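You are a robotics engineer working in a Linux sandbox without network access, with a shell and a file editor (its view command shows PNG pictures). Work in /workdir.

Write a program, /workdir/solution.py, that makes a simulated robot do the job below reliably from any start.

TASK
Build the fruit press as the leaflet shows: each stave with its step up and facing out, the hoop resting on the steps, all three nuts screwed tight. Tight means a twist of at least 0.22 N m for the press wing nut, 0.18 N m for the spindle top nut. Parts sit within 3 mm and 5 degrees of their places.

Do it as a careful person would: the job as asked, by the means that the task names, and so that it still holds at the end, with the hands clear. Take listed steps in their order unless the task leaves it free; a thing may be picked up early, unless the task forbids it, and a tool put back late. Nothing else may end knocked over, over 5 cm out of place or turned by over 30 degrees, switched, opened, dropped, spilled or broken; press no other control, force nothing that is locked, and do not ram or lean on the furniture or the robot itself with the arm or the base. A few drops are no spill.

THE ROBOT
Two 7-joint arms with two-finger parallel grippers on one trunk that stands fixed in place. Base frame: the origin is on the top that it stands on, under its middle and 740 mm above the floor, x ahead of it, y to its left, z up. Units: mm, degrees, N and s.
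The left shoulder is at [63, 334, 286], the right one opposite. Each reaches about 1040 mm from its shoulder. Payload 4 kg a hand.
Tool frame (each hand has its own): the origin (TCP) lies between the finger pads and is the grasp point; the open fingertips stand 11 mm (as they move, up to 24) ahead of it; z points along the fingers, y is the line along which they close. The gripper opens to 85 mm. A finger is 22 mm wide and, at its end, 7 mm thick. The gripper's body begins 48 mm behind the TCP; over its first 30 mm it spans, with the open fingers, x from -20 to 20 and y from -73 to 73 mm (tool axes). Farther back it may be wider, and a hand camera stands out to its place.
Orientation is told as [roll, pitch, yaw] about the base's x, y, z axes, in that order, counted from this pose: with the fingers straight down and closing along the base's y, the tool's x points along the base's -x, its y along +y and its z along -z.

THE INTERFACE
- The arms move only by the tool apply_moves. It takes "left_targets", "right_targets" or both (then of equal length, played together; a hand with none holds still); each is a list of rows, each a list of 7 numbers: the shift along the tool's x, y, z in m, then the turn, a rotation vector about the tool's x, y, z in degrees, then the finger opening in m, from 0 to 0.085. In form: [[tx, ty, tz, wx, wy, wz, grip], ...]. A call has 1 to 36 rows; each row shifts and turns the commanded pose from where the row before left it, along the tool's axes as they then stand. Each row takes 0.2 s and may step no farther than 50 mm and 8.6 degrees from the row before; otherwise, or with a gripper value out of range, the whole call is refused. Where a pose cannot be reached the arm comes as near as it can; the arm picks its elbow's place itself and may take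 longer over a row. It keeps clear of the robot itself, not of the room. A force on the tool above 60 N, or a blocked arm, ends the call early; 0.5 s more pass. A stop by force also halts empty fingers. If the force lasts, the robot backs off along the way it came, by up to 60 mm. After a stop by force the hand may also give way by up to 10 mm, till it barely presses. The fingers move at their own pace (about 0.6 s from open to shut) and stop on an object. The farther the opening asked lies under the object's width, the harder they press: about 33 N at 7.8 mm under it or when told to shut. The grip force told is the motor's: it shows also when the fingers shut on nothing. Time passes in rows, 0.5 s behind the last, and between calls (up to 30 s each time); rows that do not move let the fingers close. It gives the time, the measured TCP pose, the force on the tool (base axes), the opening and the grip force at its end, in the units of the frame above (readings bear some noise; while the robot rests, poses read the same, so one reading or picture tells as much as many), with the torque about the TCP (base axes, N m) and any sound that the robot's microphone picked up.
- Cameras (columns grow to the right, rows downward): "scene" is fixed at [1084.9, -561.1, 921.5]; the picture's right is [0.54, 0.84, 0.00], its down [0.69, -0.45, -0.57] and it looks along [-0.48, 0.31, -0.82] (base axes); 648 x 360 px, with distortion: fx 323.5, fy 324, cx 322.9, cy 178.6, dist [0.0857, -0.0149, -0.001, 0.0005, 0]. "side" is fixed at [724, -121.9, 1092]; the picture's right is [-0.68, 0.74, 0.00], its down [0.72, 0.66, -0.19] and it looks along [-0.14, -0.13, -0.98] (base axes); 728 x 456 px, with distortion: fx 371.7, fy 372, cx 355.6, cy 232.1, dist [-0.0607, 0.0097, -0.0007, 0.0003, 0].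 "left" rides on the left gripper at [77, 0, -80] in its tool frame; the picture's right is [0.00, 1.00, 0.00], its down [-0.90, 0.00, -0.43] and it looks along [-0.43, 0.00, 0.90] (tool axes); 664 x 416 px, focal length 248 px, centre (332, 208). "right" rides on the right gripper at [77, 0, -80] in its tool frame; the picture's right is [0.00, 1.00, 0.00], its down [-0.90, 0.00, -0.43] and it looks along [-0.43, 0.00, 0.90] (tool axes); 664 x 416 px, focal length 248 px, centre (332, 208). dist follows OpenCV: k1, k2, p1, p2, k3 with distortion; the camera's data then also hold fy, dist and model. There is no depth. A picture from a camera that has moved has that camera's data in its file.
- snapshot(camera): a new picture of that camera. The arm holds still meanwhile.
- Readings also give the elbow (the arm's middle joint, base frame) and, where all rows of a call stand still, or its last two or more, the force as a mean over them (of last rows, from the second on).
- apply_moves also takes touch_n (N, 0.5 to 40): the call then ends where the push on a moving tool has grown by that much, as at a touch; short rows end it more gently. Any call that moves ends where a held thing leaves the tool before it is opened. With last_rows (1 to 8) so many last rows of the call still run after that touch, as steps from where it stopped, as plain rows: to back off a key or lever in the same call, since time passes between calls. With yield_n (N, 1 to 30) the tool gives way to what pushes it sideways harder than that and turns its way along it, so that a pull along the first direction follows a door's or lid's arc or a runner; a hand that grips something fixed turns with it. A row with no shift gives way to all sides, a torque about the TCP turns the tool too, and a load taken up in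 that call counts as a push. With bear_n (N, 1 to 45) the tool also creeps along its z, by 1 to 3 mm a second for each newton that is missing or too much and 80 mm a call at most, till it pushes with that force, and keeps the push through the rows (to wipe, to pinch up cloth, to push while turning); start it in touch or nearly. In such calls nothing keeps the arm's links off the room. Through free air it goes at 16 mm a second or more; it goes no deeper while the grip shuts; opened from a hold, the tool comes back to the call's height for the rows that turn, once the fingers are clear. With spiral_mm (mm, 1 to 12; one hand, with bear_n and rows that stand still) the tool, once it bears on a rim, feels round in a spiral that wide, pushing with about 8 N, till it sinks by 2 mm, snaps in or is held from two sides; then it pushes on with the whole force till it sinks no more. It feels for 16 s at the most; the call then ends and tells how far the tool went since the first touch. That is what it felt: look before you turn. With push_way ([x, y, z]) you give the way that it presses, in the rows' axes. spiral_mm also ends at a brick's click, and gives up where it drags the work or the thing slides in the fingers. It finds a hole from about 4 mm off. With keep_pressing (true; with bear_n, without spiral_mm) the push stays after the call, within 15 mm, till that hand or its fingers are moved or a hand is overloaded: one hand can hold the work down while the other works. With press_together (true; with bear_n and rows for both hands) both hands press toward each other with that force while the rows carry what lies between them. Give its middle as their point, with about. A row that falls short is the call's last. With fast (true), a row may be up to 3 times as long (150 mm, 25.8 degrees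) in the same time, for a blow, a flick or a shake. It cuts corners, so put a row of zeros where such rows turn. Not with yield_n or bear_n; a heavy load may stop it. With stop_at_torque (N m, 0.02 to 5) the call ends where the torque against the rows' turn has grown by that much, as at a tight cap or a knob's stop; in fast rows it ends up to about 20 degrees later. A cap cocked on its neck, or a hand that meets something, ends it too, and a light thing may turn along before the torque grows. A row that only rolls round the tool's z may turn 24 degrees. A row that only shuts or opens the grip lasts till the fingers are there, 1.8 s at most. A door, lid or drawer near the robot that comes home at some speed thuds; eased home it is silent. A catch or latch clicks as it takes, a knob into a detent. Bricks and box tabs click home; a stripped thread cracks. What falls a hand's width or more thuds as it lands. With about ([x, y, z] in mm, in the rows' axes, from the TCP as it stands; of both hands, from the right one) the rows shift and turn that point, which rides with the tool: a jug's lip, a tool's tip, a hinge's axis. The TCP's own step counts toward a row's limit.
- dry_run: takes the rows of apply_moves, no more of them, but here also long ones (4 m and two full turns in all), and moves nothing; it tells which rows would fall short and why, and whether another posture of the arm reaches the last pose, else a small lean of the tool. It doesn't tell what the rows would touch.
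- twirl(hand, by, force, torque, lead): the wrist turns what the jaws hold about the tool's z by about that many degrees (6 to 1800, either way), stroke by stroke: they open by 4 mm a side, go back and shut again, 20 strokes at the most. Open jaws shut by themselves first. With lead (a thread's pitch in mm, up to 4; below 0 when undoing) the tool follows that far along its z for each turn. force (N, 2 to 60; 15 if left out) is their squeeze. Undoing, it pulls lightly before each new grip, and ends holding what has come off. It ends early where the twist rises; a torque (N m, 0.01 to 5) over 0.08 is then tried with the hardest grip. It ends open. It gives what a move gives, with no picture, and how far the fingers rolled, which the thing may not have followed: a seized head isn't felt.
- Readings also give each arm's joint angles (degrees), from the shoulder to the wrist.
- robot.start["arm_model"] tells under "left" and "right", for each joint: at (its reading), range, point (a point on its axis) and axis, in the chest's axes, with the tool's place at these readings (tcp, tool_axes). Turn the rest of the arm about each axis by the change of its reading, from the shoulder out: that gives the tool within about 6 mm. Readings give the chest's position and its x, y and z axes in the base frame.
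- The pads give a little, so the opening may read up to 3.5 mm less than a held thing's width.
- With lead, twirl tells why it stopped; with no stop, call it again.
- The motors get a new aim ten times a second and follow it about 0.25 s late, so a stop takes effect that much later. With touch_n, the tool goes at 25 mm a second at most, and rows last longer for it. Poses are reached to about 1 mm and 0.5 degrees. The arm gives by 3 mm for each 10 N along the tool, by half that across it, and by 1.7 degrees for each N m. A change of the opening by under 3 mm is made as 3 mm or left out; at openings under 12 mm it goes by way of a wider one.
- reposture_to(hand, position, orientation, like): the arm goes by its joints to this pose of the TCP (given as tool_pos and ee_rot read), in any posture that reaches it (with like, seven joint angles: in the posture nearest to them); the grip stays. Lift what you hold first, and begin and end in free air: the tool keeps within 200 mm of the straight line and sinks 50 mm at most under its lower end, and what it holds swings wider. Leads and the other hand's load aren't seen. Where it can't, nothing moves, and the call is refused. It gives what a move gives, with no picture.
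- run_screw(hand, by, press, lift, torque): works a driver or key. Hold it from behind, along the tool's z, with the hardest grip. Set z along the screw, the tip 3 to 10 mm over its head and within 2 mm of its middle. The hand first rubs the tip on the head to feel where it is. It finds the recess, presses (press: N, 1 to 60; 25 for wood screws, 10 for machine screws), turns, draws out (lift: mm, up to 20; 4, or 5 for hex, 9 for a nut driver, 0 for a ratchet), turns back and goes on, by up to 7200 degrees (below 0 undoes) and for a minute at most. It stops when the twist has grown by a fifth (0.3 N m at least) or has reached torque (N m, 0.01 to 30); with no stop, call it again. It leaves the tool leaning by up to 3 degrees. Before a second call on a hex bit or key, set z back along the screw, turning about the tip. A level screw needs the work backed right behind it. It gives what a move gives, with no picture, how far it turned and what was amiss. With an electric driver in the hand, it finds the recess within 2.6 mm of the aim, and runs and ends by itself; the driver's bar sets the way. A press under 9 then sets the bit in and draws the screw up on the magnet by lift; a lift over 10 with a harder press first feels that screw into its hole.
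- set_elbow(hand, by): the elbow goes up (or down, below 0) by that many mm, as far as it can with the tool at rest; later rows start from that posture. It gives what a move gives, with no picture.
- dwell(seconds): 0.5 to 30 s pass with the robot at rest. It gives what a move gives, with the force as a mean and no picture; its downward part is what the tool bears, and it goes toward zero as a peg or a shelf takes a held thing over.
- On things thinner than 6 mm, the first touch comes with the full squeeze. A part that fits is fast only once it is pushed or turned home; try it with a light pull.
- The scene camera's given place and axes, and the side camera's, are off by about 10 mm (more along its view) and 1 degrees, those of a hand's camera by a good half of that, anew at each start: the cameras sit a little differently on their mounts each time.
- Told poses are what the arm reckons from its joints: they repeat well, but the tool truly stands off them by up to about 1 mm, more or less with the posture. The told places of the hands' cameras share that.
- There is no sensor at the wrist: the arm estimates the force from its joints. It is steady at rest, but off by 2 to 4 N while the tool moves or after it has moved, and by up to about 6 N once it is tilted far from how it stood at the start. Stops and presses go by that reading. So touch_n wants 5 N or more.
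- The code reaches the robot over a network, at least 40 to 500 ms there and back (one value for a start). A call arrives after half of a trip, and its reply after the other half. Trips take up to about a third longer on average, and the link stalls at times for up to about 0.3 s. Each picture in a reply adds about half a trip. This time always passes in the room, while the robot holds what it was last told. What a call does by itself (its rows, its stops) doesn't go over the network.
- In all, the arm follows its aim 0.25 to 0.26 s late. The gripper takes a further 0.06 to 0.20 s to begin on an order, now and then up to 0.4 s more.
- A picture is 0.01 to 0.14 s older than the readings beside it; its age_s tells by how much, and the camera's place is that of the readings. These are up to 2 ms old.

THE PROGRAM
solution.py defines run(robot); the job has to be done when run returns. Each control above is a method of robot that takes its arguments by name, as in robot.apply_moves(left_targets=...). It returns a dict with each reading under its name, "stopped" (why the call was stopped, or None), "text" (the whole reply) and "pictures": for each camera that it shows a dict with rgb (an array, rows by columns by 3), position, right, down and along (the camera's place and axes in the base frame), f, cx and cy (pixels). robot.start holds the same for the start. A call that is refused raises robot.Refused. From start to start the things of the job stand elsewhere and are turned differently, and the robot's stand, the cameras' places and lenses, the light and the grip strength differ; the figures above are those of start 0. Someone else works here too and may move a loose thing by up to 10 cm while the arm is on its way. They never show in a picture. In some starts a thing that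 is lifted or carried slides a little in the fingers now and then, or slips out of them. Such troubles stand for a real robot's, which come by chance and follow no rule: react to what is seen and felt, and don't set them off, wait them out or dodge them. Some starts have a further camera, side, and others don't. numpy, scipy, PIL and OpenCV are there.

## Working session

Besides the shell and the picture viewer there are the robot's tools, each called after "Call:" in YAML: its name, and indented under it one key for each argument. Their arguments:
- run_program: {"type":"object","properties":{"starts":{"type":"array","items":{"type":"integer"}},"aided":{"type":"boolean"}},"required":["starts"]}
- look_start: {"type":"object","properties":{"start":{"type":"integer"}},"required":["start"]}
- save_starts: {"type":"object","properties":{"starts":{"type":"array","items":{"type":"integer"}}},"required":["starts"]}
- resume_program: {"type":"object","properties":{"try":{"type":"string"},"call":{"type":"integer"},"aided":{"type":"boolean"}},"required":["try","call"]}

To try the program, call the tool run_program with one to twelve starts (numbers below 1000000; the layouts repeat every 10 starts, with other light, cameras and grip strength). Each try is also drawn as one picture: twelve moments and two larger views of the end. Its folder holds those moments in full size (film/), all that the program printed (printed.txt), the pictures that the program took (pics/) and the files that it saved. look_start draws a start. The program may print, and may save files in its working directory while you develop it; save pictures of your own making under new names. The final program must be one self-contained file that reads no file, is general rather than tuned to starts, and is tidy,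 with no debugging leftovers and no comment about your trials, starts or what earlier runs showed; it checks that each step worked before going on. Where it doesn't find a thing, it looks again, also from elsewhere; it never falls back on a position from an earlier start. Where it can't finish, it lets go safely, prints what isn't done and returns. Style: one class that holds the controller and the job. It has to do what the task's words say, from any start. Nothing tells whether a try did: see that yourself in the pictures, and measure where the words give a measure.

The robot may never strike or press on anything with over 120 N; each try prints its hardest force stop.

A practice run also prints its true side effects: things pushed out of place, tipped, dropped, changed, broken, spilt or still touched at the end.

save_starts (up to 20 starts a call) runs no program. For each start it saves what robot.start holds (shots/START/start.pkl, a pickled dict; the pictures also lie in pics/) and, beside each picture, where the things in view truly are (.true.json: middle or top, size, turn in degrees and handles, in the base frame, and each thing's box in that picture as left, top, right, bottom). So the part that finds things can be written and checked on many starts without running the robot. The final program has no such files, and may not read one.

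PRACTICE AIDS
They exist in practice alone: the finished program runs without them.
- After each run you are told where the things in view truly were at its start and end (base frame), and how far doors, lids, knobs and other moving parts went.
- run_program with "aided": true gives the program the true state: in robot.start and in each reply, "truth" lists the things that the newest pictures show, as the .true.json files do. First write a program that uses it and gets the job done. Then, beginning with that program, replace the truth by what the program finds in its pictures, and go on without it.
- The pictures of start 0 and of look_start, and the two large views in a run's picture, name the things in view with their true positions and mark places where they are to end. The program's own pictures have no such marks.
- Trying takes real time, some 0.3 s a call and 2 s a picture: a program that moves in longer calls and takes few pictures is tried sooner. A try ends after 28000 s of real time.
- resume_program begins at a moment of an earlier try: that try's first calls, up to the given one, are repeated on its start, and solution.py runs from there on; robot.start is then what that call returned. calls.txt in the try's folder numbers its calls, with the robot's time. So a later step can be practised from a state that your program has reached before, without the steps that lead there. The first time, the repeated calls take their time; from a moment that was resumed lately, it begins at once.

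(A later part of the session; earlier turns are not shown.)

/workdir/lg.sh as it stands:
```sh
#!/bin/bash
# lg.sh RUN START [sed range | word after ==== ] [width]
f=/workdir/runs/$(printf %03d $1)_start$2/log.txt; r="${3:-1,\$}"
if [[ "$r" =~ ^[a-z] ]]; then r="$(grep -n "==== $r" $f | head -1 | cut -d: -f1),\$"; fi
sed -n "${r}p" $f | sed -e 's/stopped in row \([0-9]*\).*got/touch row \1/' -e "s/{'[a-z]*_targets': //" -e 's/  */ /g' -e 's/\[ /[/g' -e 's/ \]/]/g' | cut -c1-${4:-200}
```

```bash
cd /workdir && for s in 55 56 57 58 59; do echo "=========== $s"; ./lg.sh 22 $s wing 170 | grep -E "^(PLAN|EXAM|Setback|Giving|====|LANDED|Looking)" | uniq | head -$([ $s = 58 ] && echo 22 || echo 75); done
```

```text
=========== 55
==== wing nut: call 277, t595.1, real 1090 s, cpu 136 s, 225 MB
EXAMINED wing nut True [136.9, -340.7, 16.6] rpy [90.0, -18.1, 79.6]
PLAN wing nut right final PUSH score -0.3 w0 grip [-20.2, 27.0, 27.7] rpy [-58.8, -11.1, 14.3] tilt 48->48 to [128.6, -293.4, 16.6] rpy [90.0, -18.1, 79.6] 3.7s
EXAMINED wing nut True [130.2, -300.6, 16.6] rpy [89.9, -18.4, 79.8]
PLAN wing nut left final PUSH score 0.8 w0 grip [1.5, 21.4, 27.4] rpy [64.2, 44.2, 126.9] tilt 24->24 to [106.2, -259.0, 16.6] rpy [89.9, -18.4, 79.8] 20.3s
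EXAMINED wing nut True [128.3, -255.9, 13.2] rpy [121.4, -0.5, -69.8]
PLAN wing nut left final PUSH score -2.5 w0 grip [18.7, 14.5, -4.4] rpy [-148.2, 31.0, 20.1] tilt 48->48 to [120.0, -208.6, 13.2] rpy [121.4, -0.5, -69.8] 7.7s
EXAMINED wing nut True [128.2, -256.0, 13.2] rpy [121.5, -0.1, -69.5]
PLAN wing nut left final PUSH score -2.5 w0 grip [18.6, 14.6, -4.4] rpy [148.3, -30.9, -159.6] tilt 48->48 to [119.8, -208.7, 13.2] rpy [121.5, -0.1, -69.5] 152.7s
Setback with the wing nut: found no clear way for the hand.
PLAN wing nut left final PUSH score -2.6 w0 grip [15.0, 13.3, -13.3] rpy [-173.7, -18.3, 121.6] tilt 48->48 to [119.8, -208.7, 13.2] rpy [121.5, -0.1, -69.5] 140.7s
EXAMINED wing nut True [111.1, -210.9, 8.7] rpy [89.3, -19.6, -54.3]
PLAN wing nut left final False score 0.4 w36.0R grip [8.1, 23.4, 12.7] rpy [115.1, -51.5, 138.6] tilt 16->16 to [349.7, 39.4, 9.7] rpy [89.3, -19.6, 170.7] 8.2s
Setback with the wing nut: it did not come up with the hand.
EXAMINED wing nut True [121.8, -199.8, 8.6] rpy [89.3, -19.3, -87.5]
PLAN wing nut left final False score -23.7 w17.2 grip [3.9, 22.1, 8.6] rpy [90.0, 0.0, 170.0] tilt 9->10 to [329.2, -189.0, 26.3] rpy [90.0, -0.0, -91.0] 53.4s
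EXAMINED wing nut True [325.9, -187.4, 27.9] rpy [97.0, -11.5, -86.4]
PLAN wing nut left final False score -9.9 w42 grip [0.0, -18.0, 21.2] rpy [0.0, -60.0, 90.0] tilt 39->42 to [351.3, 49.3, 2.7] rpy [-18.0, -0.0, -60.0] 28.7s
EXAMINED wing nut True [350.5, 47.1, 0.0] rpy [0.0, -0.0, -62.3]
PLAN wing nut left final True score 3.0 w42 grip [0.0, 0.0, 28.9] rpy [0.0, 0.0, -90.0] tilt 0->0 to [469.3, -170.5, 186.0] rpy [0.0, 0.0, 119.8] 4.4s
LANDED wing nut True calls 2 [-1.6, 0.1, 7.0] [-0.1, 0.0, -0.2]
EXAMINED wing nut True [468.2, -169.0, 191.7] rpy [-0.0, -0.0, -49.3]
EXAMINED wing nut True [468.0, -169.0, 187.0] rpy [-0.0, 0.0, -37.5]
==== wing nut: call 499, t1282.9, real 2647 s, cpu 479 s, 273 MB
EXAMINED wing nut True [114.4, -291.3, 0.0] rpy [0.0, 0.0, 98.4]
PLAN wing nut left final PUSH score -3.8 w0 grip [-13.2, -23.2, 35.0] rpy [38.1, -31.7, 33.6] tilt 48->48 to [90.4, -249.7, 0.0] rpy [0.0, 0.0, 98.4] 5.9s
EXAMINED wing nut True [100.8, -268.9, 0.0] rpy [0.0, -0.0, 90.5]
PLAN wing nut left final PUSH score -1.3 w0 grip [-7.3, -29.2, 27.2] rpy [-0.0, 48.0, -82.3] tilt 48->48 to [64.0, -238.0, 0.0] rpy [0.0, -0.0, 90.5] 10.8s
EXAMINED wing nut True [65.7, -245.2, 0.0] rpy [-0.0, -0.0, 91.1]
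PLAN wing nut left final PUSH score -1.1 w0 grip [0.5, 15.3, 28.0] rpy [38.1, -31.7, 106.3] tilt 48->48 to [102.4, -214.4, 0.0] rpy [-0.0, -0.0, 91.1] 16.9s
EXAMINED wing nut True [102.7, -226.4, 0.0] rpy [-0.0, 0.0, 84.8]
PLAN wing nut left final False score -8.3 w42 grip [0.0, 4.6, 28.1] rpy [0.0, -20.0, -90.0] tilt 20->20 to [371.7, 51.3, 0.0] rpy [0.0, 0.0, -60.0] 6.8s
EXAMINED wing nut True [370.1, 51.4, 0.0] rpy [0.0, -0.0, 120.1]
PLAN wing nut right final True score -0.5 w42 grip [0.0, 0.0, 28.9] rpy [0.0, 0.0, -90.0] tilt 0->0 to [633.7, -168.2, 186.0] rpy [0.0, 0.0, 0.4] 3.0s
LANDED wing nut True calls 2 [-0.0, 0.3, 6.7] [-0.1, -0.0, 0.0]
==== bar: call 626, t1732.0, real 3463 s, cpu 589 s, 273 MB
EXAMINED bar True [320.2, -395.8, 13.8] rpy [90.0, 0.0, 157.8]
PLAN bar right final False score -13.9 w27.6 grip [0.0, 19.6, 26.5] rpy [0.0, 45.0, 90.0] tilt 45->45 to [370.4, 50.3, 0.0] rpy [0.0, 0.0, -120.0] 1.2s
EXAMINED bar True [372.0, 49.6, 0.7] rpy [2.6, -0.3, 59.1]
PLAN bar right final True score 2.5 w27.6 grip [0.0, 0.0, 25.9] rpy [0.0, 0.0, 0.0] tilt 3->0 to [550.4, -169.7, 230.5] rpy [0.0, 0.0, 179.9] 0.6s
==== top nut: call 667, t1822.7, real 3611 s, cpu 605 s, 273 MB
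EXAMINED top nut True [218.9, -268.0, 21.4] rpy [90.0, 0.0, 179.5]
PLAN top nut left final False score 1.7 w34.0R grip [-0.0, 17.4, 10.4] rpy [-90.0, 0.5, 0.0] tilt 0->0 to [378.4, 41.7, 19.4] rpy [90.0, 0.0, -135.5] 32.7s
Setback with the top nut: the hand was stopped on its way.
EXAMINED top nut True [321.3, -124.3, 29.3] rpy [71.3, 0.0, -168.5]
PLAN top nut left final False score 0.1 w20.0R grip [15.4, 17.5, 16.1] rpy [70.9, 10.9, 176.2] tilt 0->0 to [376.6, 57.5, 17.3] rpy [71.3, 0.0, -33.5] 27.9s
Setback with the top nut: the hand was stopped on its way.
EXAMINED top nut True [308.4, 37.6, 12.7] rpy [82.6, 0.0, 57.7]
PLAN top nut left final False score -12.0 w27 grip [14.8, 0.0, 25.3] rpy [0.0, 45.0, 0.0] tilt 38->30 to [351.1, 49.2, 2.1] rpy [0.0, -15.0, -150.0] 10.7s
Setback with the top nut: it is not where it was seen.
EXAMINED top nut True [353.7, 74.0, 12.3] rpy [78.7, 0.0, -122.3]
PLAN top nut right final False score -15.8 w27 grip [10.5, 0.0, 28.7] rpy [0.0, 30.0, 0.0] tilt 49->30 to [371.1, 49.2, 0.0] rpy [0.0, 0.0, 120.0] 11.5s
Setback with the top nut: it is not where it was seen.
EXAMINED top nut True [372.2, -1.5, 10.9] rpy [68.6, 0.0, 57.4]
PLAN top nut right final PUSH score 0.0 w0 grip [-18.7, 4.1, 41.6] rpy [33.2, -31.7, -142.7] tilt 24->24 to [363.9, 45.8, 10.9] rpy [68.6, 0.0, 57.4] 61.6s
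Setback with the top nut: it is not where it was seen.
EXAMINED top nut True [368.1, 1.1, 12.8] rpy [83.3, 0.0, 57.5]
PLAN top nut right final False score -7.6 w27 grip [18.2, 0.0, 21.0] rpy [0.0, -60.0, 180.0] tilt 23->45 to [371.1, 49.2, 2.1] rpy [0.0, -15.0, -90.0] 6.5s
Setback with the top nut: the fingers did not get hold of it.
EXAMINED top nut True [368.2, 1.5, 13.0] rpy [85.1, 0.0, 57.1]
PLAN top nut right final False score -7.7 w27 grip [-18.2, 0.0, 21.0] rpy [0.0, 60.0, 180.0] tilt 25->45 to [371.1, 49.2, 2.1] rpy [0.0, 15.0, -30.0] 6.2s
==== end 2195.0 real 4205 cpu 833
=========== 56
==== wing nut: call 374, t805.1, real 1300 s, cpu 182 s, 247 MB
EXAMINED wing nut True [262.6, -54.3, 16.6] rpy [88.9, 19.0, -137.6]
PLAN wing nut left final PUSH score 0.1 w0 grip [15.5, 27.9, -2.1] rpy [179.8, -73.6, 92.5] tilt 24->24 to [286.6, -12.7, 16.6] rpy [88.9, 19.0, -137.6] 21.4s
EXAMINED wing nut True [289.2, -19.0, 8.6] rpy [89.4, -16.7, -143.4]
PLAN wing nut left final False score -20.8 w17.2 grip [0.0, 22.4, 8.6] rpy [90.0, 0.0, 180.0] tilt 17->0 to [283.1, -66.6, 26.3] rpy [90.0, 0.0, -48.8] 51.7s
Setback with the wing nut: the hand was stopped on its way.
EXAMINED wing nut True [253.3, -44.8, 16.6] rpy [-89.4, -17.5, -143.0]
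PLAN wing nut left final False score -24.2 w11 grip [-9.8, 24.9, 5.5] rpy [-90.0, 0.0, 30.0] tilt 13->30 to [196.6, -142.3, 26.3] rpy [90.0, 0.0, 131.2] 73.7s
EXAMINED wing nut True [199.2, -150.5, 26.6] rpy [-90.1, -18.3, -49.3]
PLAN wing nut left final False score -20.7 w17.2 grip [-3.9, 22.1, 8.6] rpy [-90.0, 0.0, 10.0] tilt 8->10 to [196.3, -142.9, 26.3] rpy [90.0, 0.0, 131.3] 72.7s
EXAMINED wing nut True [194.5, -143.1, 23.1] rpy [-89.5, -16.1, -48.7]
PLAN wing nut left final False score -11.8 w42 grip [0.0, -19.3, 22.0] rpy [0.0, 60.0, -90.0] tilt 33->42 to [527.3, 32.6, 2.7] rpy [-18.0, 0.0, 150.0] 10.3s
EXAMINED wing nut True [526.9, 33.9, 0.0] rpy [-0.0, 0.0, -28.5]
PLAN wing nut left final True score 4.7 w42 grip [0.0, 0.0, 28.9] rpy [0.0, 0.0, -90.0] tilt 0->0 to [306.5, 77.5, 186.0] rpy [0.0, 0.0, -137.9] 12.2s
LANDED wing nut True calls 2 [0.2, -0.0, 7.2] [0.1, -0.2, 0.1]
==== wing nut: call 510, t1269.5, real 2321 s, cpu 393 s, 347 MB
EXAMINED wing nut True [198.6, 87.9, 8.7] rpy [88.8, -19.6, -45.0]
PLAN wing nut left final False score -25.5 w11 grip [9.8, 24.9, 5.5] rpy [90.0, 0.0, 150.0] tilt 10->30 to [281.9, -66.4, 26.3] rpy [90.0, -0.0, -48.5] 92.1s
EXAMINED wing nut True [298.6, -82.1, 17.0] rpy [86.3, 23.3, -57.1]
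PLAN wing nut left final False score -23.1 w11 grip [0.7, 26.8, 5.5] rpy [90.0, 0.0, 170.0] tilt 33->10 to [283.4, -66.7, 26.3] rpy [90.0, 0.0, -48.9] 52.2s
EXAMINED wing nut True [281.3, -66.2, 22.4] rpy [92.6, -11.2, -48.8]
PLAN wing nut left final False score -9.8 w42 grip [0.0, -19.6, 19.0] rpy [0.0, 80.0, -90.0] tilt 17->62 to [528.2, 32.1, 2.7] rpy [-18.0, 0.0, 150.0] 19.5s
EXAMINED wing nut True [527.8, 33.9, 0.0] rpy [-0.0, 0.0, 152.4]
PLAN wing nut left final True score 4.7 w42 grip [0.0, 0.0, 28.9] rpy [0.0, 0.0, -90.0] tilt 0->0 to [428.9, 187.2, 186.0] rpy [0.0, 0.0, -137.8] 7.8s
LANDED wing nut True calls 2 [0.5, -0.2, 7.2] [-0.1, 0.1, -0.0]
==== bar: call 618, t1638.1, real 3160 s, cpu 530 s, 347 MB
EXAMINED bar True [380.0, -146.1, 13.8] rpy [90.0, 0.0, 42.2]
PLAN bar left final False score -15.1 w27.6 grip [0.0, 19.6, 26.5] rpy [0.0, 45.0, 90.0] tilt 45->45 to [427.4, -47.1, 0.0] rpy [0.0, 0.0, 120.0] 2.0s
EXAMINED bar True [429.7, -47.5, 0.0] rpy [0.0, 0.0, -59.3]
PLAN bar left final True score 3.1 w27.6 grip [0.0, 0.0, 25.9] rpy [0.0, 0.0, 0.0] tilt 0->0 to [367.4, 132.9, 230.5] rpy [0.0, 0.0, 41.8] 0.3s
==== top nut: call 670, t1733.2, real 3320 s, cpu 543 s, 347 MB
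EXAMINED top nut True [665.9, 305.4, 9.6] rpy [9.7, -6.1, 0.1]
PLAN top nut left final True score 4.1 w27 grip [0.0, 0.0, 29.0] rpy [0.0, 0.0, 0.0] tilt 11->0 to [367.9, 132.1, 242.5] rpy [0.0, 0.0, 42.0] 7.1s
LANDED top nut True calls 2 [-0.6, -0.9, 3.7] [0.2, -0.1, 0.3]
EXAMINED top nut True [366.7, 132.3, 241.4] rpy [0.5, 3.8, -48.5]
==== end 1934.2 real 3986 cpu 554
=========== 57
==== wing nut: call 386, t741.2, real 1422 s, cpu 137 s, 226 MB
EXAMINED wing nut True [129.5, -255.0, 8.8] rpy [90.0, 0.0, -75.8]
PLAN wing nut left final False score -19.2 w42 grip [0.0, 18.7, 13.0] rpy [180.0, -70.0, 90.0] tilt 20->20 to [260.8, -244.5, 26.3] rpy [90.0, 0.0, 89.4] 40.9s
EXAMINED wing nut True [260.2, -245.7, 23.8] rpy [-88.9, -14.5, -90.2]
PLAN wing nut left final False score -9.9 w42 grip [0.0, -18.1, 18.7] rpy [0.0, 80.0, -90.0] tilt 17->62 to [411.2, 58.0, 2.7] rpy [-18.0, 0.0, 150.0] 23.0s
EXAMINED wing nut True [413.2, 60.6, 0.0] rpy [0.0, -0.0, -31.6]
PLAN wing nut left final True score 3.4 w42 grip [0.0, 0.0, 28.9] rpy [0.0, 0.0, 90.0] tilt 0->0 to [470.2, -169.0, 186.0] rpy [0.0, 0.0, 20.9] 3.4s
LANDED wing nut True calls 2 [-0.8, -0.4, 7.3] [-0.0, -0.1, 0.3]
EXAMINED wing nut True [470.1, -169.0, 191.4] rpy [-0.0, 0.0, -87.6]
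==== wing nut: call 513, t1116.8, real 2154 s, cpu 218 s, 238 MB
EXAMINED wing nut True [297.0, -362.6, 8.6] rpy [89.6, 18.6, -53.6]
PLAN wing nut left final False score -32.4 w11 grip [-7.2, 26.4, 5.5] rpy [90.0, 0.0, -150.0] tilt 11->30 to [262.0, -174.6, 26.3] rpy [90.0, 0.0, 89.3] 33.9s
EXAMINED wing nut True [262.3, -175.0, 24.4] rpy [-92.5, -15.7, -88.9]
PLAN wing nut left final False score -15.4 w42 grip [0.0, -19.6, 19.0] rpy [0.0, 80.0, -90.0] tilt 20->62 to [392.6, 57.8, 2.7] rpy [-18.0, 0.0, 0.0] 12.9s
EXAMINED wing nut True [388.2, 56.3, 0.0] rpy [0.0, 0.0, -4.5]
PLAN wing nut right final True score -0.4 w42 grip [0.0, 0.0, 28.9] rpy [0.0, 0.0, 90.0] tilt 0->0 to [633.5, -195.9, 186.0] rpy [0.0, 0.0, -9.6] 9.6s
Setback with the wing nut: it slipped out of the fingers.
EXAMINED wing nut True [385.8, 57.7, 0.0] rpy [0.0, -0.0, -4.6]
PLAN wing nut right final True score 4.6 w42 grip [0.0, 0.0, 28.9] rpy [0.0, 0.0, -90.0] tilt 0->0 to [633.5, -195.9, 186.0] rpy [0.0, 0.0, -9.6] 8.1s
LANDED wing nut True calls 2 [0.1, -0.7, 7.3] [0.1, 0.1, 0.2]
EXAMINED wing nut True [631.9, -195.1, 187.3] rpy [0.0, 0.0, 28.9]
==== bar: call 646, t1494.2, real 2914 s, cpu 299 s, 244 MB
EXAMINED bar True [266.7, -319.6, 18.0] rpy [-0.0, 0.0, -0.5]
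PLAN bar right final True score -0.8 w27.6 grip [5.7, 0.0, 27.2] rpy [0.0, -15.0, 180.0] tilt 15->15 to [550.2, -181.3, 230.5] rpy [0.0, 0.0, 171.0] 0.8s
==== top nut: call 676, t1548.5, real 3030 s, cpu 308 s, 244 MB
EXAMINED top nut True [872.0, -274.1, 8.4] rpy [2.8, 1.6, -0.1]
PLAN top nut right final False score -4.9 w27 grip [-11.7, 0.0, 30.8] rpy [0.0, -30.0, 0.0] tilt 27->30 to [430.1, 57.7, 0.0] rpy [0.0, 0.0, 120.0] 12.5s
EXAMINED top nut True [428.5, 57.8, 0.0] rpy [0.0, 0.0, -0.2]
PLAN top nut right final True score 4.7 w27 grip [0.0, 0.0, 29.0] rpy [0.0, 0.0, 0.0] tilt 0->0 to [550.1, -182.3, 242.5] rpy [0.0, 0.0, 81.5] 10.8s
LANDED top nut True calls 2 [-0.1, 1.1, 7.2] [0.0, 0.2, 0.3]
EXAMINED top nut True [551.2, -182.7, 243.8] rpy [-0.0, 0.0, -63.4]
EXAMINED top nut True [551.1, -182.0, 242.0] rpy [-0.0, 0.0, 3.0]
==== end 1856.9 real 3779 cpu 343
=========== 58
==== wing nut: call 312, t663.0, real 1035 s, cpu 125 s, 224 MB
EXAMINED wing nut True [459.8, -359.8, 8.8] rpy [90.0, -0.0, -105.6]
PLAN wing nut left final False score -14.9 w42 grip [0.0, -18.6, 25.9] rpy [0.0, -40.0, 90.0] tilt 50->40 to [451.3, 50.2, 0.0] rpy [0.0, 0.0, -60.0] 16.0s
Setback with the wing nut: the fingers did not get hold of it.
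EXAMINED wing nut True [472.1, -360.0, 8.6] rpy [89.4, -18.2, -137.6]
PLAN wing nut right final False score -26.9 w17.2 grip [0.0, 22.4, 8.6] rpy [-90.0, 0.0, 0.0] tilt 18->0 to [374.3, -259.6, 26.3] rpy [90.0, -0.0, -90.2] 52.8s
EXAMINED wing nut True [374.6, -259.4, 24.0] rpy [90.3, -15.7, -90.5]
PLAN wing nut right final False score -10.9 w42 grip [0.0, -19.6, 19.0] rpy [0.0, 80.0, -90.0] tilt 19->62 to [371.3, 50.2, 2.7] rpy [-18.0, 0.0, -120.0] 23.9s
EXAMINED wing nut True [370.2, 51.2, 0.0] rpy [-0.0, 0.0, 60.5]
PLAN wing nut right final True score 4.5 w42 grip [0.0, 0.0, 28.9] rpy [0.0, 0.0, -90.0] tilt 0->0 to [469.3, -170.2, 186.0] rpy [0.0, 0.0, 0.3] 11.1s
LANDED wing nut True calls 2 [-0.5, 0.1, 7.2] [-0.2, -0.0, -0.1]
==== wing nut: call 418, t1030.9, real 1734 s, cpu 214 s, 271 MB
EXAMINED wing nut True [398.9, -140.6, 17.1] rpy [-100.7, -40.6, -150.7]
PLAN wing nut right final PUSH score -6.5 w0 grip [-4.0, -18.4, -23.4] rpy [132.5, 8.4, 10.1] tilt 48->48 to [407.3, -187.9, 17.1] rpy [-100.7, -40.6, -150.7] 20.2s
Looking from elsewhere: found no clear way for the hand.
EXAMINED wing nut True [418.0, -179.8, 8.6] rpy [-89.7, -18.0, -172.8]
PLAN wing nut left final False score -36.0 w11 grip [-14.0, 22.9, 5.5] rpy [-90.0, 0.0, 40.0] tilt 22->40 to [322.5, -189.4, 26.3] rpy [90.0, -0.0, -90.3] 75.7s
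Setback with the wing nut: the hand was stopped on its way.
EXAMINED wing nut True [424.5, -206.0, 5.0] rpy [15.2, -32.2, -150.8]
PLAN wing nut left final PUSH score -1.5 w0 grip [29.8, 20.1, 3.3] rpy [78.3, -26.5, 94.5] tilt 48->48 to [416.1, -158.8, 5.0] rpy [15.2, -32.2, -150.8] 6.5s
EXAMINED wing nut True [428.3, -177.4, 5.2] rpy [15.7, -33.2, 159.2]
Setback with the wing nut: no grip brings it to its place.
=========== 59
==== wing nut: call 296, t664.9, real 1134 s, cpu 141 s, 223 MB
EXAMINED wing nut True [212.8, -183.2, 16.9] rpy [90.4, 19.6, 62.0]
PLAN wing nut left final False score -26.9 w11 grip [-8.0, 27.8, 5.5] rpy [-90.0, 0.0, 30.0] tilt 10->30 to [218.5, -145.5, 26.3] rpy [90.0, 0.0, 135.5] 75.9s
EXAMINED wing nut True [220.5, -144.1, 26.8] rpy [-91.2, -15.6, -43.4]
PLAN wing nut left final False score -8.0 w42 grip [0.0, 17.3, 25.5] rpy [0.0, 60.0, 90.0] tilt 35->60 to [446.5, -49.2, 0.0] rpy [0.0, 0.0, -30.0] 34.3s
Setback with the wing nut: the fingers did not get hold of it.
EXAMINED wing nut True [214.6, -150.8, 26.5] rpy [87.5, 16.0, 125.3]
PLAN wing nut left final False score -9.9 w42 grip [0.0, -16.0, 24.7] rpy [0.0, -60.0, 90.0] tilt 32->42 to [446.5, -49.2, 2.7] rpy [-18.0, 0.0, 120.0] 19.5s
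EXAMINED wing nut True [446.7, -48.1, 0.0] rpy [-0.0, 0.0, -57.7]
PLAN wing nut left final True score 4.7 w42 grip [0.0, 0.0, 28.9] rpy [0.0, 0.0, -90.0] tilt 0->0 to [308.1, 73.2, 186.0] rpy [0.0, 0.0, -135.4] 2.8s
LANDED wing nut True calls 2 [-0.6, -0.4, 7.2] [0.2, 0.1, -0.3]
==== wing nut: call 402, t1030.3, real 1926 s, cpu 229 s, 271 MB
EXAMINED wing nut True [354.1, -117.0, 8.0] rpy [0.0, 0.0, 45.3]
PLAN wing nut left final True score 4.7 w42 grip [0.0, 0.0, 28.9] rpy [0.0, 0.0, -90.0] tilt 0->0 to [425.5, 188.2, 186.0] rpy [0.0, 0.0, -135.6] 6.3s
LANDED wing nut True calls 2 [-0.2, -0.9, 6.9] [0.2, -0.1, 0.1]
==== bar: call 460, t1241.9, real 2451 s, cpu 242 s, 271 MB
EXAMINED bar True [297.2, -216.2, 8.0] rpy [0.0, 0.0, 56.3]
PLAN bar right final False score -18.0 w27.6 grip [0.0, 17.5, 28.7] rpy [0.0, -30.0, -90.0] tilt 30->30 to [447.0, -48.2, 0.0] rpy [0.0, 0.0, -150.0] 4.3s
EXAMINED bar True [447.3, -47.5, 1.2] rpy [4.6, 0.3, 30.1]
PLAN bar right final True score 2.2 w27.6 grip [0.0, 0.0, 25.9] rpy [0.0, 0.0, 0.0] tilt 5->0 to [367.0, 131.8, 230.5] rpy [0.0, 0.0, -135.5] 0.9s
Setback with the bar: found no clear way for the hand.
EXAMINED bar True [441.5, -51.7, 0.0] rpy [-0.0, -0.0, 18.7]
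PLAN bar right final True score 0.0 w27.6 grip [0.0, 0.0, 25.9] rpy [0.0, 0.0, 0.0] tilt 0->0 to [367.3, 131.7, 230.5] rpy [0.0, 0.0, -135.0] 0.3s
==== top nut: call 603, t1508.3, real 2937 s, cpu 281 s, 271 MB
EXAMINED top nut False None
EXAMINED top nut True [149.1, -222.3, 20.3] rpy [79.2, -0.0, -134.5]
PLAN top nut left final False score -10.9 w27 grip [21.9, 0.0, 19.5] rpy [0.0, 75.0, 0.0] tilt 4->60 to [446.6, -48.8, 2.1] rpy [0.0, -15.0, -150.0] 7.2s
Setback with the top nut: the fingers did not get hold of it.
EXAMINED top nut True [156.6, -225.5, 21.1] rpy [86.0, -0.0, -134.5]
PLAN top nut left final False score 2.8 w34.0R grip [0.0, 17.3, 11.7] rpy [-86.0, -0.5, -0.0] tilt 0->0 to [454.1, -56.2, 14.1] rpy [86.0, -0.0, -134.5] 43.3s
Setback with the top nut: the hand was stopped on its way.
EXAMINED top nut True [213.4, -186.0, 21.1] rpy [86.8, 0.0, 48.2]
PLAN top nut left final False score -7.4 w27 grip [17.1, 0.0, 18.2] rpy [0.0, 75.0, 0.0] tilt 12->60 to [446.6, -48.8, 2.1] rpy [0.0, -15.0, -150.0] 8.1s
Setback with the top nut: the fingers did not get hold of it.
EXAMINED top nut True [248.9, -146.9, 21.0] rpy [85.2, 0.0, 48.8]
PLAN top nut left final False score -6.8 w27 grip [16.7, 0.0, 23.6] rpy [0.0, 60.0, 0.0] tilt 25->60 to [446.6, -48.8, 0.0] rpy [0.0, 0.0, -120.0] 8.8s
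Setback with the top nut: it is not where it was seen.
EXAMINED top nut True [264.2, -161.0, 21.2] rpy [87.4, 0.0, -131.5]
PLAN top nut left final PUSH score 0.6 w0 grip [25.9, 13.4, 15.0] rpy [-87.4, -3.5, -0.2] tilt 0->0 to [301.0, -130.1, 21.2] rpy [87.4, 0.0, -131.5] 9.3s
EXAMINED top nut True [246.9, -146.8, 23.3] rpy [96.8, 0.0, 48.3]
PLAN top nut left final False score -9.3 w27 grip [18.2, 0.0, 21.0] rpy [0.0, -60.0, 180.0] tilt 37->45 to [446.6, -48.8, 2.1] rpy [0.0, -15.0, -150.0] 12.1s
Setback with the top nut: the fingers did not get hold of it.
EXAMINED top nut True [213.0, -185.3, 22.3] rpy [93.3, 0.0, 48.5]
PLAN top nut left final False score -8.9 w27 grip [18.2, 0.0, 21.0] rpy [0.0, -60.0, 180.0] tilt 33->45 to [446.6, -48.8, 2.1] rpy [0.0, -15.0, -150.0] 8.4s
Setback with the top nut: the fingers did not get hold of it.
EXAMINED top nut True [160.8, -138.9, 21.4] rpy [90.0, 0.0, 48.1]
PLAN top nut left final False score 2.7 w28.0R grip [-0.0, 17.9, 10.5] rpy [-90.0, 86.9, -0.0] tilt 0->0 to [438.8, -41.8, 14.4] rpy [90.0, 0.0, 48.1] 8.5s
Setback with the top nut: the fingers did not get hold of it.
EXAMINED top nut True [154.6, -149.4, 19.8] rpy [74.9, 0.0, 48.3]
PLAN top nut left final False score -6.4 w27 grip [-14.8, 0.0, 25.3] rpy [0.0, 45.0, 180.0] tilt 30->30 to [446.6, -48.8, 2.1] rpy [0.0, 15.0, 30.0] 9.2s
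Setback with the top nut: it is not where it was seen.
EXAMINED top nut True [276.8, -114.6, 22.8] rpy [95.0, 0.0, 47.9]
PLAN top nut left final False score -10.6 w27 grip [17.1, 0.0, 18.2] rpy [0.0, 75.0, 0.0] tilt 20->60 to [446.6, -48.8, 2.1] rpy [0.0, -15.0, -150.0] 8.1s
Setback with the top nut: it is not where it was seen.
EXAMINED top nut True [273.9, -116.8, 24.1] rpy [100.0, 0.0, 47.5]
PLAN top nut left final PUSH score 0.4 w0 grip [-25.8, 12.2, 4.9] rpy [-100.0, -2.4, 0.4] tilt 0->0 to [310.6, -86.0, 24.1] rpy [100.0, 0.0, 47.5] 9.9s
Setback with the top nut: it leans otherwise than it seemed to.
PLAN top nut left final False score -12.0 w27 grip [18.2, 0.0, 21.0] rpy [0.0, -60.0, 180.0] tilt 34->45 to [446.6, -48.8, 2.1] rpy [0.0, -15.0, -150.0] 16.2s
Setback with the top nut: the fingers did not get hold of it.
EXAMINED top nut True [238.9, -84.6, 21.4] rpy [90.0, 0.0, -131.7]
PLAN top nut right final False score -15.1 w27 grip [-18.2, 0.0, 21.0] rpy [0.0, -60.0, 0.0] tilt 30->45 to [446.6, -48.8, 2.1] rpy [0.0, 15.0, 90.0] 8.7s
Setback with the top nut: the fingers did not get hold of it.
EXAMINED top nut True [239.8, -156.5, 23.9] rpy [99.2, 0.0, 48.4]
PLAN top nut left final False score 1.0 w28.0R grip [0.0, 17.7, 7.6] rpy [159.8, -80.2, 110.5] tilt 0->0 to [436.3, -49.5, 16.9] rpy [99.2, 0.0, 93.4] 10.1s
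Setback with the top nut: it is not where it was seen.
EXAMINED top nut True [203.9, -123.3, 21.0] rpy [85.5, 0.0, -131.8]
PLAN top nut left final False score -9.0 w27 grip [17.1, 0.0, 18.2] rpy [0.0, 75.0, 0.0] tilt 11->60 to [446.6, -48.8, 2.1] rpy [0.0, -15.0, -150.0] 8.1s
Setback with the top nut: it is not where it was seen.
EXAMINED top nut True [187.6, -110.1, 21.4] rpy [90.0, 0.0, 48.1]
PLAN top nut left final False score -7.7 w27 grip [17.1, 0.0, 18.2] rpy [0.0, 75.0, 0.0] tilt 15->60 to [446.6, -48.8, 2.1] rpy [0.0, -15.0, -150.0] 9.2s
Setback with the top nut: the fingers did not get hold of it.
EXAMINED top nut True [153.0, -148.4, 22.5] rpy [94.1, 0.0, 48.2]
PLAN top nut left final PUSH score 0.3 w0 grip [-25.9, 13.1, 5.8] rpy [-94.1, -3.2, 0.2] tilt 0->0 to [189.8, -117.5, 22.5] rpy [94.1, 0.0, 48.2] 5.3s
EXAMINED top nut True [156.0, -151.9, 19.2] rpy [70.9, 0.0, 48.4]
PLAN top nut left final False score -5.9 w27 grip [-10.5, 0.0, 28.7] rpy [0.0, -30.0, 0.0] tilt 41->30 to [446.6, -48.8, 0.0] rpy [0.0, 0.0, 30.0] 10.5s
```

```bash
cd /workdir && for s in 50 51 52 54 59 58; do echo "=========== $s"; ./lg.sh 22 $s wing 230 | grep -B11 "fingers did not get hold" | grep -vE "snap|travel" | head -$([ $s = 59 ] && echo 10 || echo 40) | sed -e 's/ J \[.*//' ; done
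```

```text
=========== 50
EXAMINED wing nut True [259.0, -259.8, 26.7] rpy [90.8, 15.1, 90.3]
PLAN wing nut right final False score -6.9 w42 grip [0.0, -17.3, 25.5] rpy [0.0, 60.0, -90.0] tilt 34->60 to [377.3, 45.2, 0.0] rpy [0.0, 0.0, -150.0] 47.0s
 approach wing nut 0.59 n423 by [0.1, 0.2, -2.1] [0.1, 0.2, -0.4]
 refit wing nut 0.54 n156 by [2.9, 0.2, -0.1] [-0.2, -0.3, 0.3]
#396 t1062.0 r fetch.grasp 4 10 at [288. -255. 42.8] [17.5 -29.7 171.8] F [-1.8 -0.1 4.] Tz 0.06 gap 56.0 0.0
#397 t1063.5 r squeeze.set_fingers 1 at [289.1 -254.2 44.] [17.5 -29.3 171.7] F [-0.1 1.6 4.2] Tz -0.17 gap 31.7 1.3
#398 t1065.3 r grasp.set_fingers 1 at [289.1 -254.2 44.1] [17.6 -29.3 171.6] F [-1.1 -0.4 1.4] Tz -0.05 gap 56.3 0.0
#399 t1066.7 r grasp.rise 2 at [288.5 -255.3 88.3] [17.5 -29.2 171.7] F [1.5 -0.7 0.4] Tz -0.17 gap 56.3 0.1
Setback with the wing nut: the fingers did not get hold of it.
=========== 51
EXAMINED wing nut True [366.3, -259.2, 26.6] rpy [86.7, 10.6, 75.4]
PLAN wing nut right final False score -5.2 w42 grip [0.0, 14.1, 27.3] rpy [0.0, 50.0, 90.0] tilt 38->50 to [441.1, 35.4, 0.0] rpy [0.0, 0.0, 30.0] 26.8s
 approach wing nut 0.58 n448 by [-0.1, -0.2, -1.3] [-2.0, 1.3, 0.4]
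 refit wing nut 0.49 n158 by [1.8, -1.3, -0.0] [-0.0, -0.1, -0.2]
#380 t788.1 r fetch.grasp 4 10 at [395.4 -265.1 42.] [13.3 -36.2 157.5] F [0.1 -1.8 -0.4] Tz 0.02 gap 56.4 0.0
#381 t789.8 r squeeze.set_fingers 1 at [396.8 -264.5 43.3] [13. -36.2 157.5] F [1.2 -1.2 2.9] Tz -0.24 gap 31.6 0.8
#382 t791.0 r grasp.set_fingers 1 at [395.1 -264.9 41.9] [12.9 -36.1 157.6] F [-0.1 -2. 0.2] Tz -0.16 gap 56.4 0.0
#383 t792.1 r grasp.rise 2 at [395.9 -264.8 87.5] [12.9 -35.9 157.6] F [-0.6 -1.6 -2.6] Tz -0.27 gap 56.4 0.1
Setback with the wing nut: the fingers did not get hold of it.
=========== 52
#408 t990.0 l change_to.swing_to at [387.6 565.5 400.1] [0.1 0.1 -145.] F [0. 4. -1.5] Tz 0.23 gap 85.1 0.2
 approach wing nut 0.58 n363 by [0.2, 0.0, -1.1] [-0.3, -0.7, -0.2]
 refit wing nut 0.58 n121 by [1.7, -1.4, -0.1] [-1.0, -0.5, 0.2]
#412 t997.8 r fetch.grasp 4 10 at [151.8 -293.6 37.6] [-0.1 -48. 129.] F [-2.5 -0.3 3.3] Tz -0.28 gap 21.1 0.7
#413 t999.0 r squeeze.set_fingers 1 at [151.7 -293.5 36.8] [-0.1 -48.1 129.] F [-3. -0.5 1.8] Tz -0.33 gap 13.7 22.9
#414 t1000.1 r grasp.set_fingers 1 at [151.7 -293.5 36.7] [-0.1 -48.1 129.] F [-3.1 -0.9 0.2] Tz -0.35 gap 21.5 0.0
#415 t1001.2 r grasp.rise 2 at [151.4 -293.8 81.7] [-0.1 -47.9 129.] F [-2.2 -0.6 -0.2] Tz -0.14 gap 21.5 0.0
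Setback with the wing nut: the fingers did not get hold of it.
--
EXAMINED wing nut True [256.0, -238.8, 26.7] rpy [-91.0, -15.6, -86.7]
PLAN wing nut left final False score -11.9 w42 grip [0.0, -17.3, 25.5] rpy [0.0, 60.0, -90.0] tilt 34->60 to [464.6, 50.7, 0.0] rpy [0.0, 0.0, -30.0] 24.8s
 approach wing nut 0.69 n444 by [0.0, 0.1, -1.9] [1.0, 0.5, 0.0]
 refit wing nut 0.59 n157 by [2.8, 0.7, -0.1] [0.2, -0.2, 0.2]
#482 t1265.5 l fetch.grasp 4 10 at [283.2 -231. 42.9] [18.1 -29.8 174.1] F [0.5 3.8 -1.] Tz 0.58 gap 55.9 0.0
#483 t1266.8 l squeeze.set_fingers 1 at [285.2 -230.9 45.3] [17.6 -29.4 174.4] F [4.2 5.2 4.6] Tz 0.27 gap 31.4 0.5
#484 t1268.0 l grasp.set_fingers 1 at [283.4 -231.2 42.9] [17.6 -29.4 174.4] F [1.6 3.6 0.1] Tz 0.39 gap 57.0 0.0
#485 t1269.1 l grasp.rise 2 at [284.1 -231.3 88.7] [17.5 -29.3 174.4] F [2.5 4.9 -0.2] Tz 0.32 gap 56.2 0.0
Setback with the wing nut: the fingers did not get hold of it.
=========== 54
PLAN wing nut right final True score 4.5 w42 grip [0.0, 0.0, 28.9] rpy [0.0, 0.0, -90.0] tilt 0->0 to [464.5, -150.1, 186.0] rpy [0.0, 0.0, -5.5] 7.1s
 approach wing nut 0.57 n504 by [-0.4, 0.6, -0.1] [0.6, 0.2, -0.8]
 refit wing nut 0.67 n170 by [-0.7, 0.6, -0.0] [0.3, 0.2, -0.8]
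#365 t761.3 r fetch.grasp 4 10 at [384. 41. 28.5] [-0.1 0.1 -61.7] F [1.2 -0.4 -1.7] Tz 0.15 gap 56.4 0.0
#366 t762.3 r squeeze.set_fingers 1 at [384.2 41. 28.7] [-0.2 0.5 -61.6] F [2.3 0.5 -2.7] Tz 0.02 gap 31.4 0.1
#367 t763.3 r grasp.set_fingers 1 at [384.2 41. 28.7] [-0.2 0.5 -61.6] F [2.4 0.6 -2.7] Tz 0.02 gap 56.4 0.0
#368 t764.2 r grasp.rise 2 at [384.5 41. 74.2] [-0.2 0.6 -61.7] F [2. -1.2 -2.7] Tz -0.08 gap 56.4 0.1
Setback with the wing nut: the fingers did not get hold of it.
--
PLAN wing nut right final False score -21.7 w17.2 grip [0.0, 22.4, 8.6] rpy [90.0, 0.0, 180.0] tilt 14->0 to [366.7, -258.4, 26.3] rpy [90.0, -0.0, 91.7] 81.1s
 approach wing nut 0.66 n432 by [0.1, -0.0, -1.0] [-3.6, 0.6, 1.0]
 refit wing nut 0.79 n124 by [0.3, 0.6, -0.0] [0.0, -0.0, 0.5]
#435 t1014.9 r fetch.grasp 4 10 at [382.4 -120.7 37.6] [0. -14. -90.2] F [-0.3 0.4 -0.2] Tz 0.01 gap 27.1 0.0
#436 t1015.9 r squeeze.set_fingers 1 at [382.6 -120. 41.3] [0.1 -14. -90.2] F [2.1 0.1 0.1] Tz 0.0 gap 11.2 11.9
 >> ['stopped in row 1 (right hand): the force on the tool passed its limit at 60 N (the readings are from after the stop); the commanded pose is now the measured one']
#437 t1017.1 r grasp.set_fingers 1 at [382.6 -120. 41.2] [0.1 -14. -90.2] F [2.1 -0.5 -0.1] Tz 0.02 gap 26.7 0.0
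#438 t1018.1 r grasp.rise 2 at [382.2 -119.7 86.4] [0.1 -13.9 -90.2] F [1.5 0.6 -1.8] Tz -0.06 gap 26.7 0.2
Setback with the wing nut: the fingers did not get hold of it.
--
EXAMINED wing nut True [368.1, -258.1, 26.5] rpy [89.9, -16.0, 91.8]
PLAN wing nut right final False score -6.9 w42 grip [0.0, 17.3, 25.5] rpy [0.0, 60.0, 90.0] tilt 34->60 to [385.9, 41.7, 0.0] rpy [0.0, 0.0, 30.0] 7.9s
 approach wing nut 0.62 n407 by [-0.0, 0.2, -2.0] [0.2, -0.1, -0.3]
 refit wing nut 0.53 n157 by [2.5, 0.9, -0.1] [0.2, -0.1, -1.0]
#465 t1113.5 r fetch.grasp 4 10 at [395.7 -261.3 42.9] [-18.6 -28.6 -170.] F [1.7 -1.3 -0.1] Tz 0.23 gap 56.4 0.0
#466 t1115.6 r squeeze.set_fingers 1 at [395.7 -260.9 42.8] [-18.7 -28.4 -169.9] F [3. -1.1 -1.4] Tz 0.09 gap 31.4 0.1
#467 t1116.6 r grasp.set_fingers 1 at [395.7 -261.1 42.8] [-18.7 -28.4 -169.9] F [3. -1. -1.4] Tz 0.1 gap 56.4 0.0
#468 t1117.5 r grasp.rise 2 at [396.4 -261. 88.4] [-18.7 -28.2 -170.] F [1.1 -0.8 -3.3] Tz 0.14 gap 56.4 0.0
Setback with the wing nut: the fingers did not get hold of it.
--
EXAMINED wing nut True [314.4, -257.1, 26.9] rpy [92.0, -14.7, 89.9]
PLAN wing nut right final False score -6.9 w42 grip [0.0, 17.3, 25.5] rpy [0.0, 60.0, 90.0] tilt 35->60 to [385.9, 41.7, 0.0] rpy [0.0, 0.0, 30.0] 8.3s
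 approach wing nut 0.60 n444 by [0.0, 0.1, -1.7] [0.4, 0.0, -0.1]
 refit wing nut 0.56 n157 by [2.6, 0.3, -0.0] [0.2, 0.1, -0.4]
#494 t1200.6 r fetch.grasp 4 10 at [342.7 -260.7 42.7] [-17.6 -30.6 -171.2] F [1.6 -1.4 1.2] Tz -0.05 gap 56.4 0.0
#495 t1201.6 r squeeze.set_fingers 1 at [343.1 -261. 42.7] [-17.6 -30.7 -171.2] F [2.1 -2.1 0.] Tz 0.13 gap 24.8 0.0
#496 t1202.6 r grasp.set_fingers 1 at [343.2 -260.9 42.7] [-17.6 -30.8 -171.3] F [2.5 -0.3 1.] Tz 0.26 gap 56.1 0.1
#497 t1203.5 r grasp.rise 2 at [343.2 -261.1 87.9] [-17.5 -30.6 -171.3] F [1.3 0.1 -0.8] Tz 0.32 gap 56.1 0.0
Setback with the wing nut: the fingers did not get hold of it.
=========== 59
PLAN wing nut left final False score -8.0 w42 grip [0.0, 17.3, 25.5] rpy [0.0, 60.0, 90.0] tilt 35->60 to [446.5, -49.2, 0.0] rpy [0.0, 0.0, -30.0] 34.3s
 approach wing nut 0.65 n430 by [-0.0, -0.0, -2.0] [0.3, 0.3, -0.1]
 refit wing nut 0.59 n158 by [1.8, 2.3, -0.1] [-0.0, -0.1, -0.1]
#323 t765.8 l fetch.grasp 4 10 at [236.9 -119.8 42.4] [18.2 -30. -142.8] F [-1.3 1.5 -1.3] Tz 0.19 gap 55.9 0.0
#324 t767.7 l squeeze.set_fingers 1 at [236.6 -119.7 42.] [18.2 -30. -142.9] F [-0.6 1.2 -3.4] Tz 0.13 gap 31.5 0.1
#325 t769.2 l grasp.set_fingers 1 at [236.6 -119.7 42.] [18.2 -30. -142.9] F [-0.6 1.3 -3.4] Tz 0.13 gap 56.2 0.0
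#326 t770.5 l grasp.rise 2 at [237. -120. 88.] [18.3 -30. -142.9] F [0.4 2.3 -3.7] Tz 0.03 gap 56.2 0.0
Setback with the wing nut: the fingers did not get hold of it.
--
 approach top nut 0.19 n201 by [0.3, -0.4, -5.4] [-0.7, -1.4, 2.7]
=========== 58
#319 t700.3 r change_to.swing_to at [387.7 -564.7 400.2] [-0.2 0. 145.] F [0.4 0. 1.] Tz 0.08 gap 85.1 0.1
 approach wing nut 0.64 n467 by [0.0, -0.0, -0.8] [-0.3, 0.3, -0.0]
 refit wing nut 0.73 n156 by [0.0, -0.0, 0.0] [-0.1, -0.2, 0.1]
#323 t713.5 l fetch.grasp 4 10 at [434. -353.6 29.5] [0.1 50. 164.6] F [0.8 -3.2 0.2] Tz 0.34 gap 55.5 0.1
#324 t714.8 l squeeze.set_fingers 1 at [434.6 -353.9 29.6] [0.1 50. 164.6] F [0.7 -3.4 -0.1] Tz 0.33 gap 30.8 0.1
#325 t716.0 l grasp.set_fingers 1 at [434.6 -353.9 29.7] [0.1 50. 164.6] F [0.7 -3.4 -0.1] Tz 0.34 gap 55.5 0.0
#326 t717.1 l grasp.rise 2 at [435.1 -353.1 75.1] [0.1 49.9 164.6] F [0.3 -3.3 -1.1] Tz 0.19 gap 55.5 0.1
Setback with the wing nut: the fingers did not get hold of it.
```

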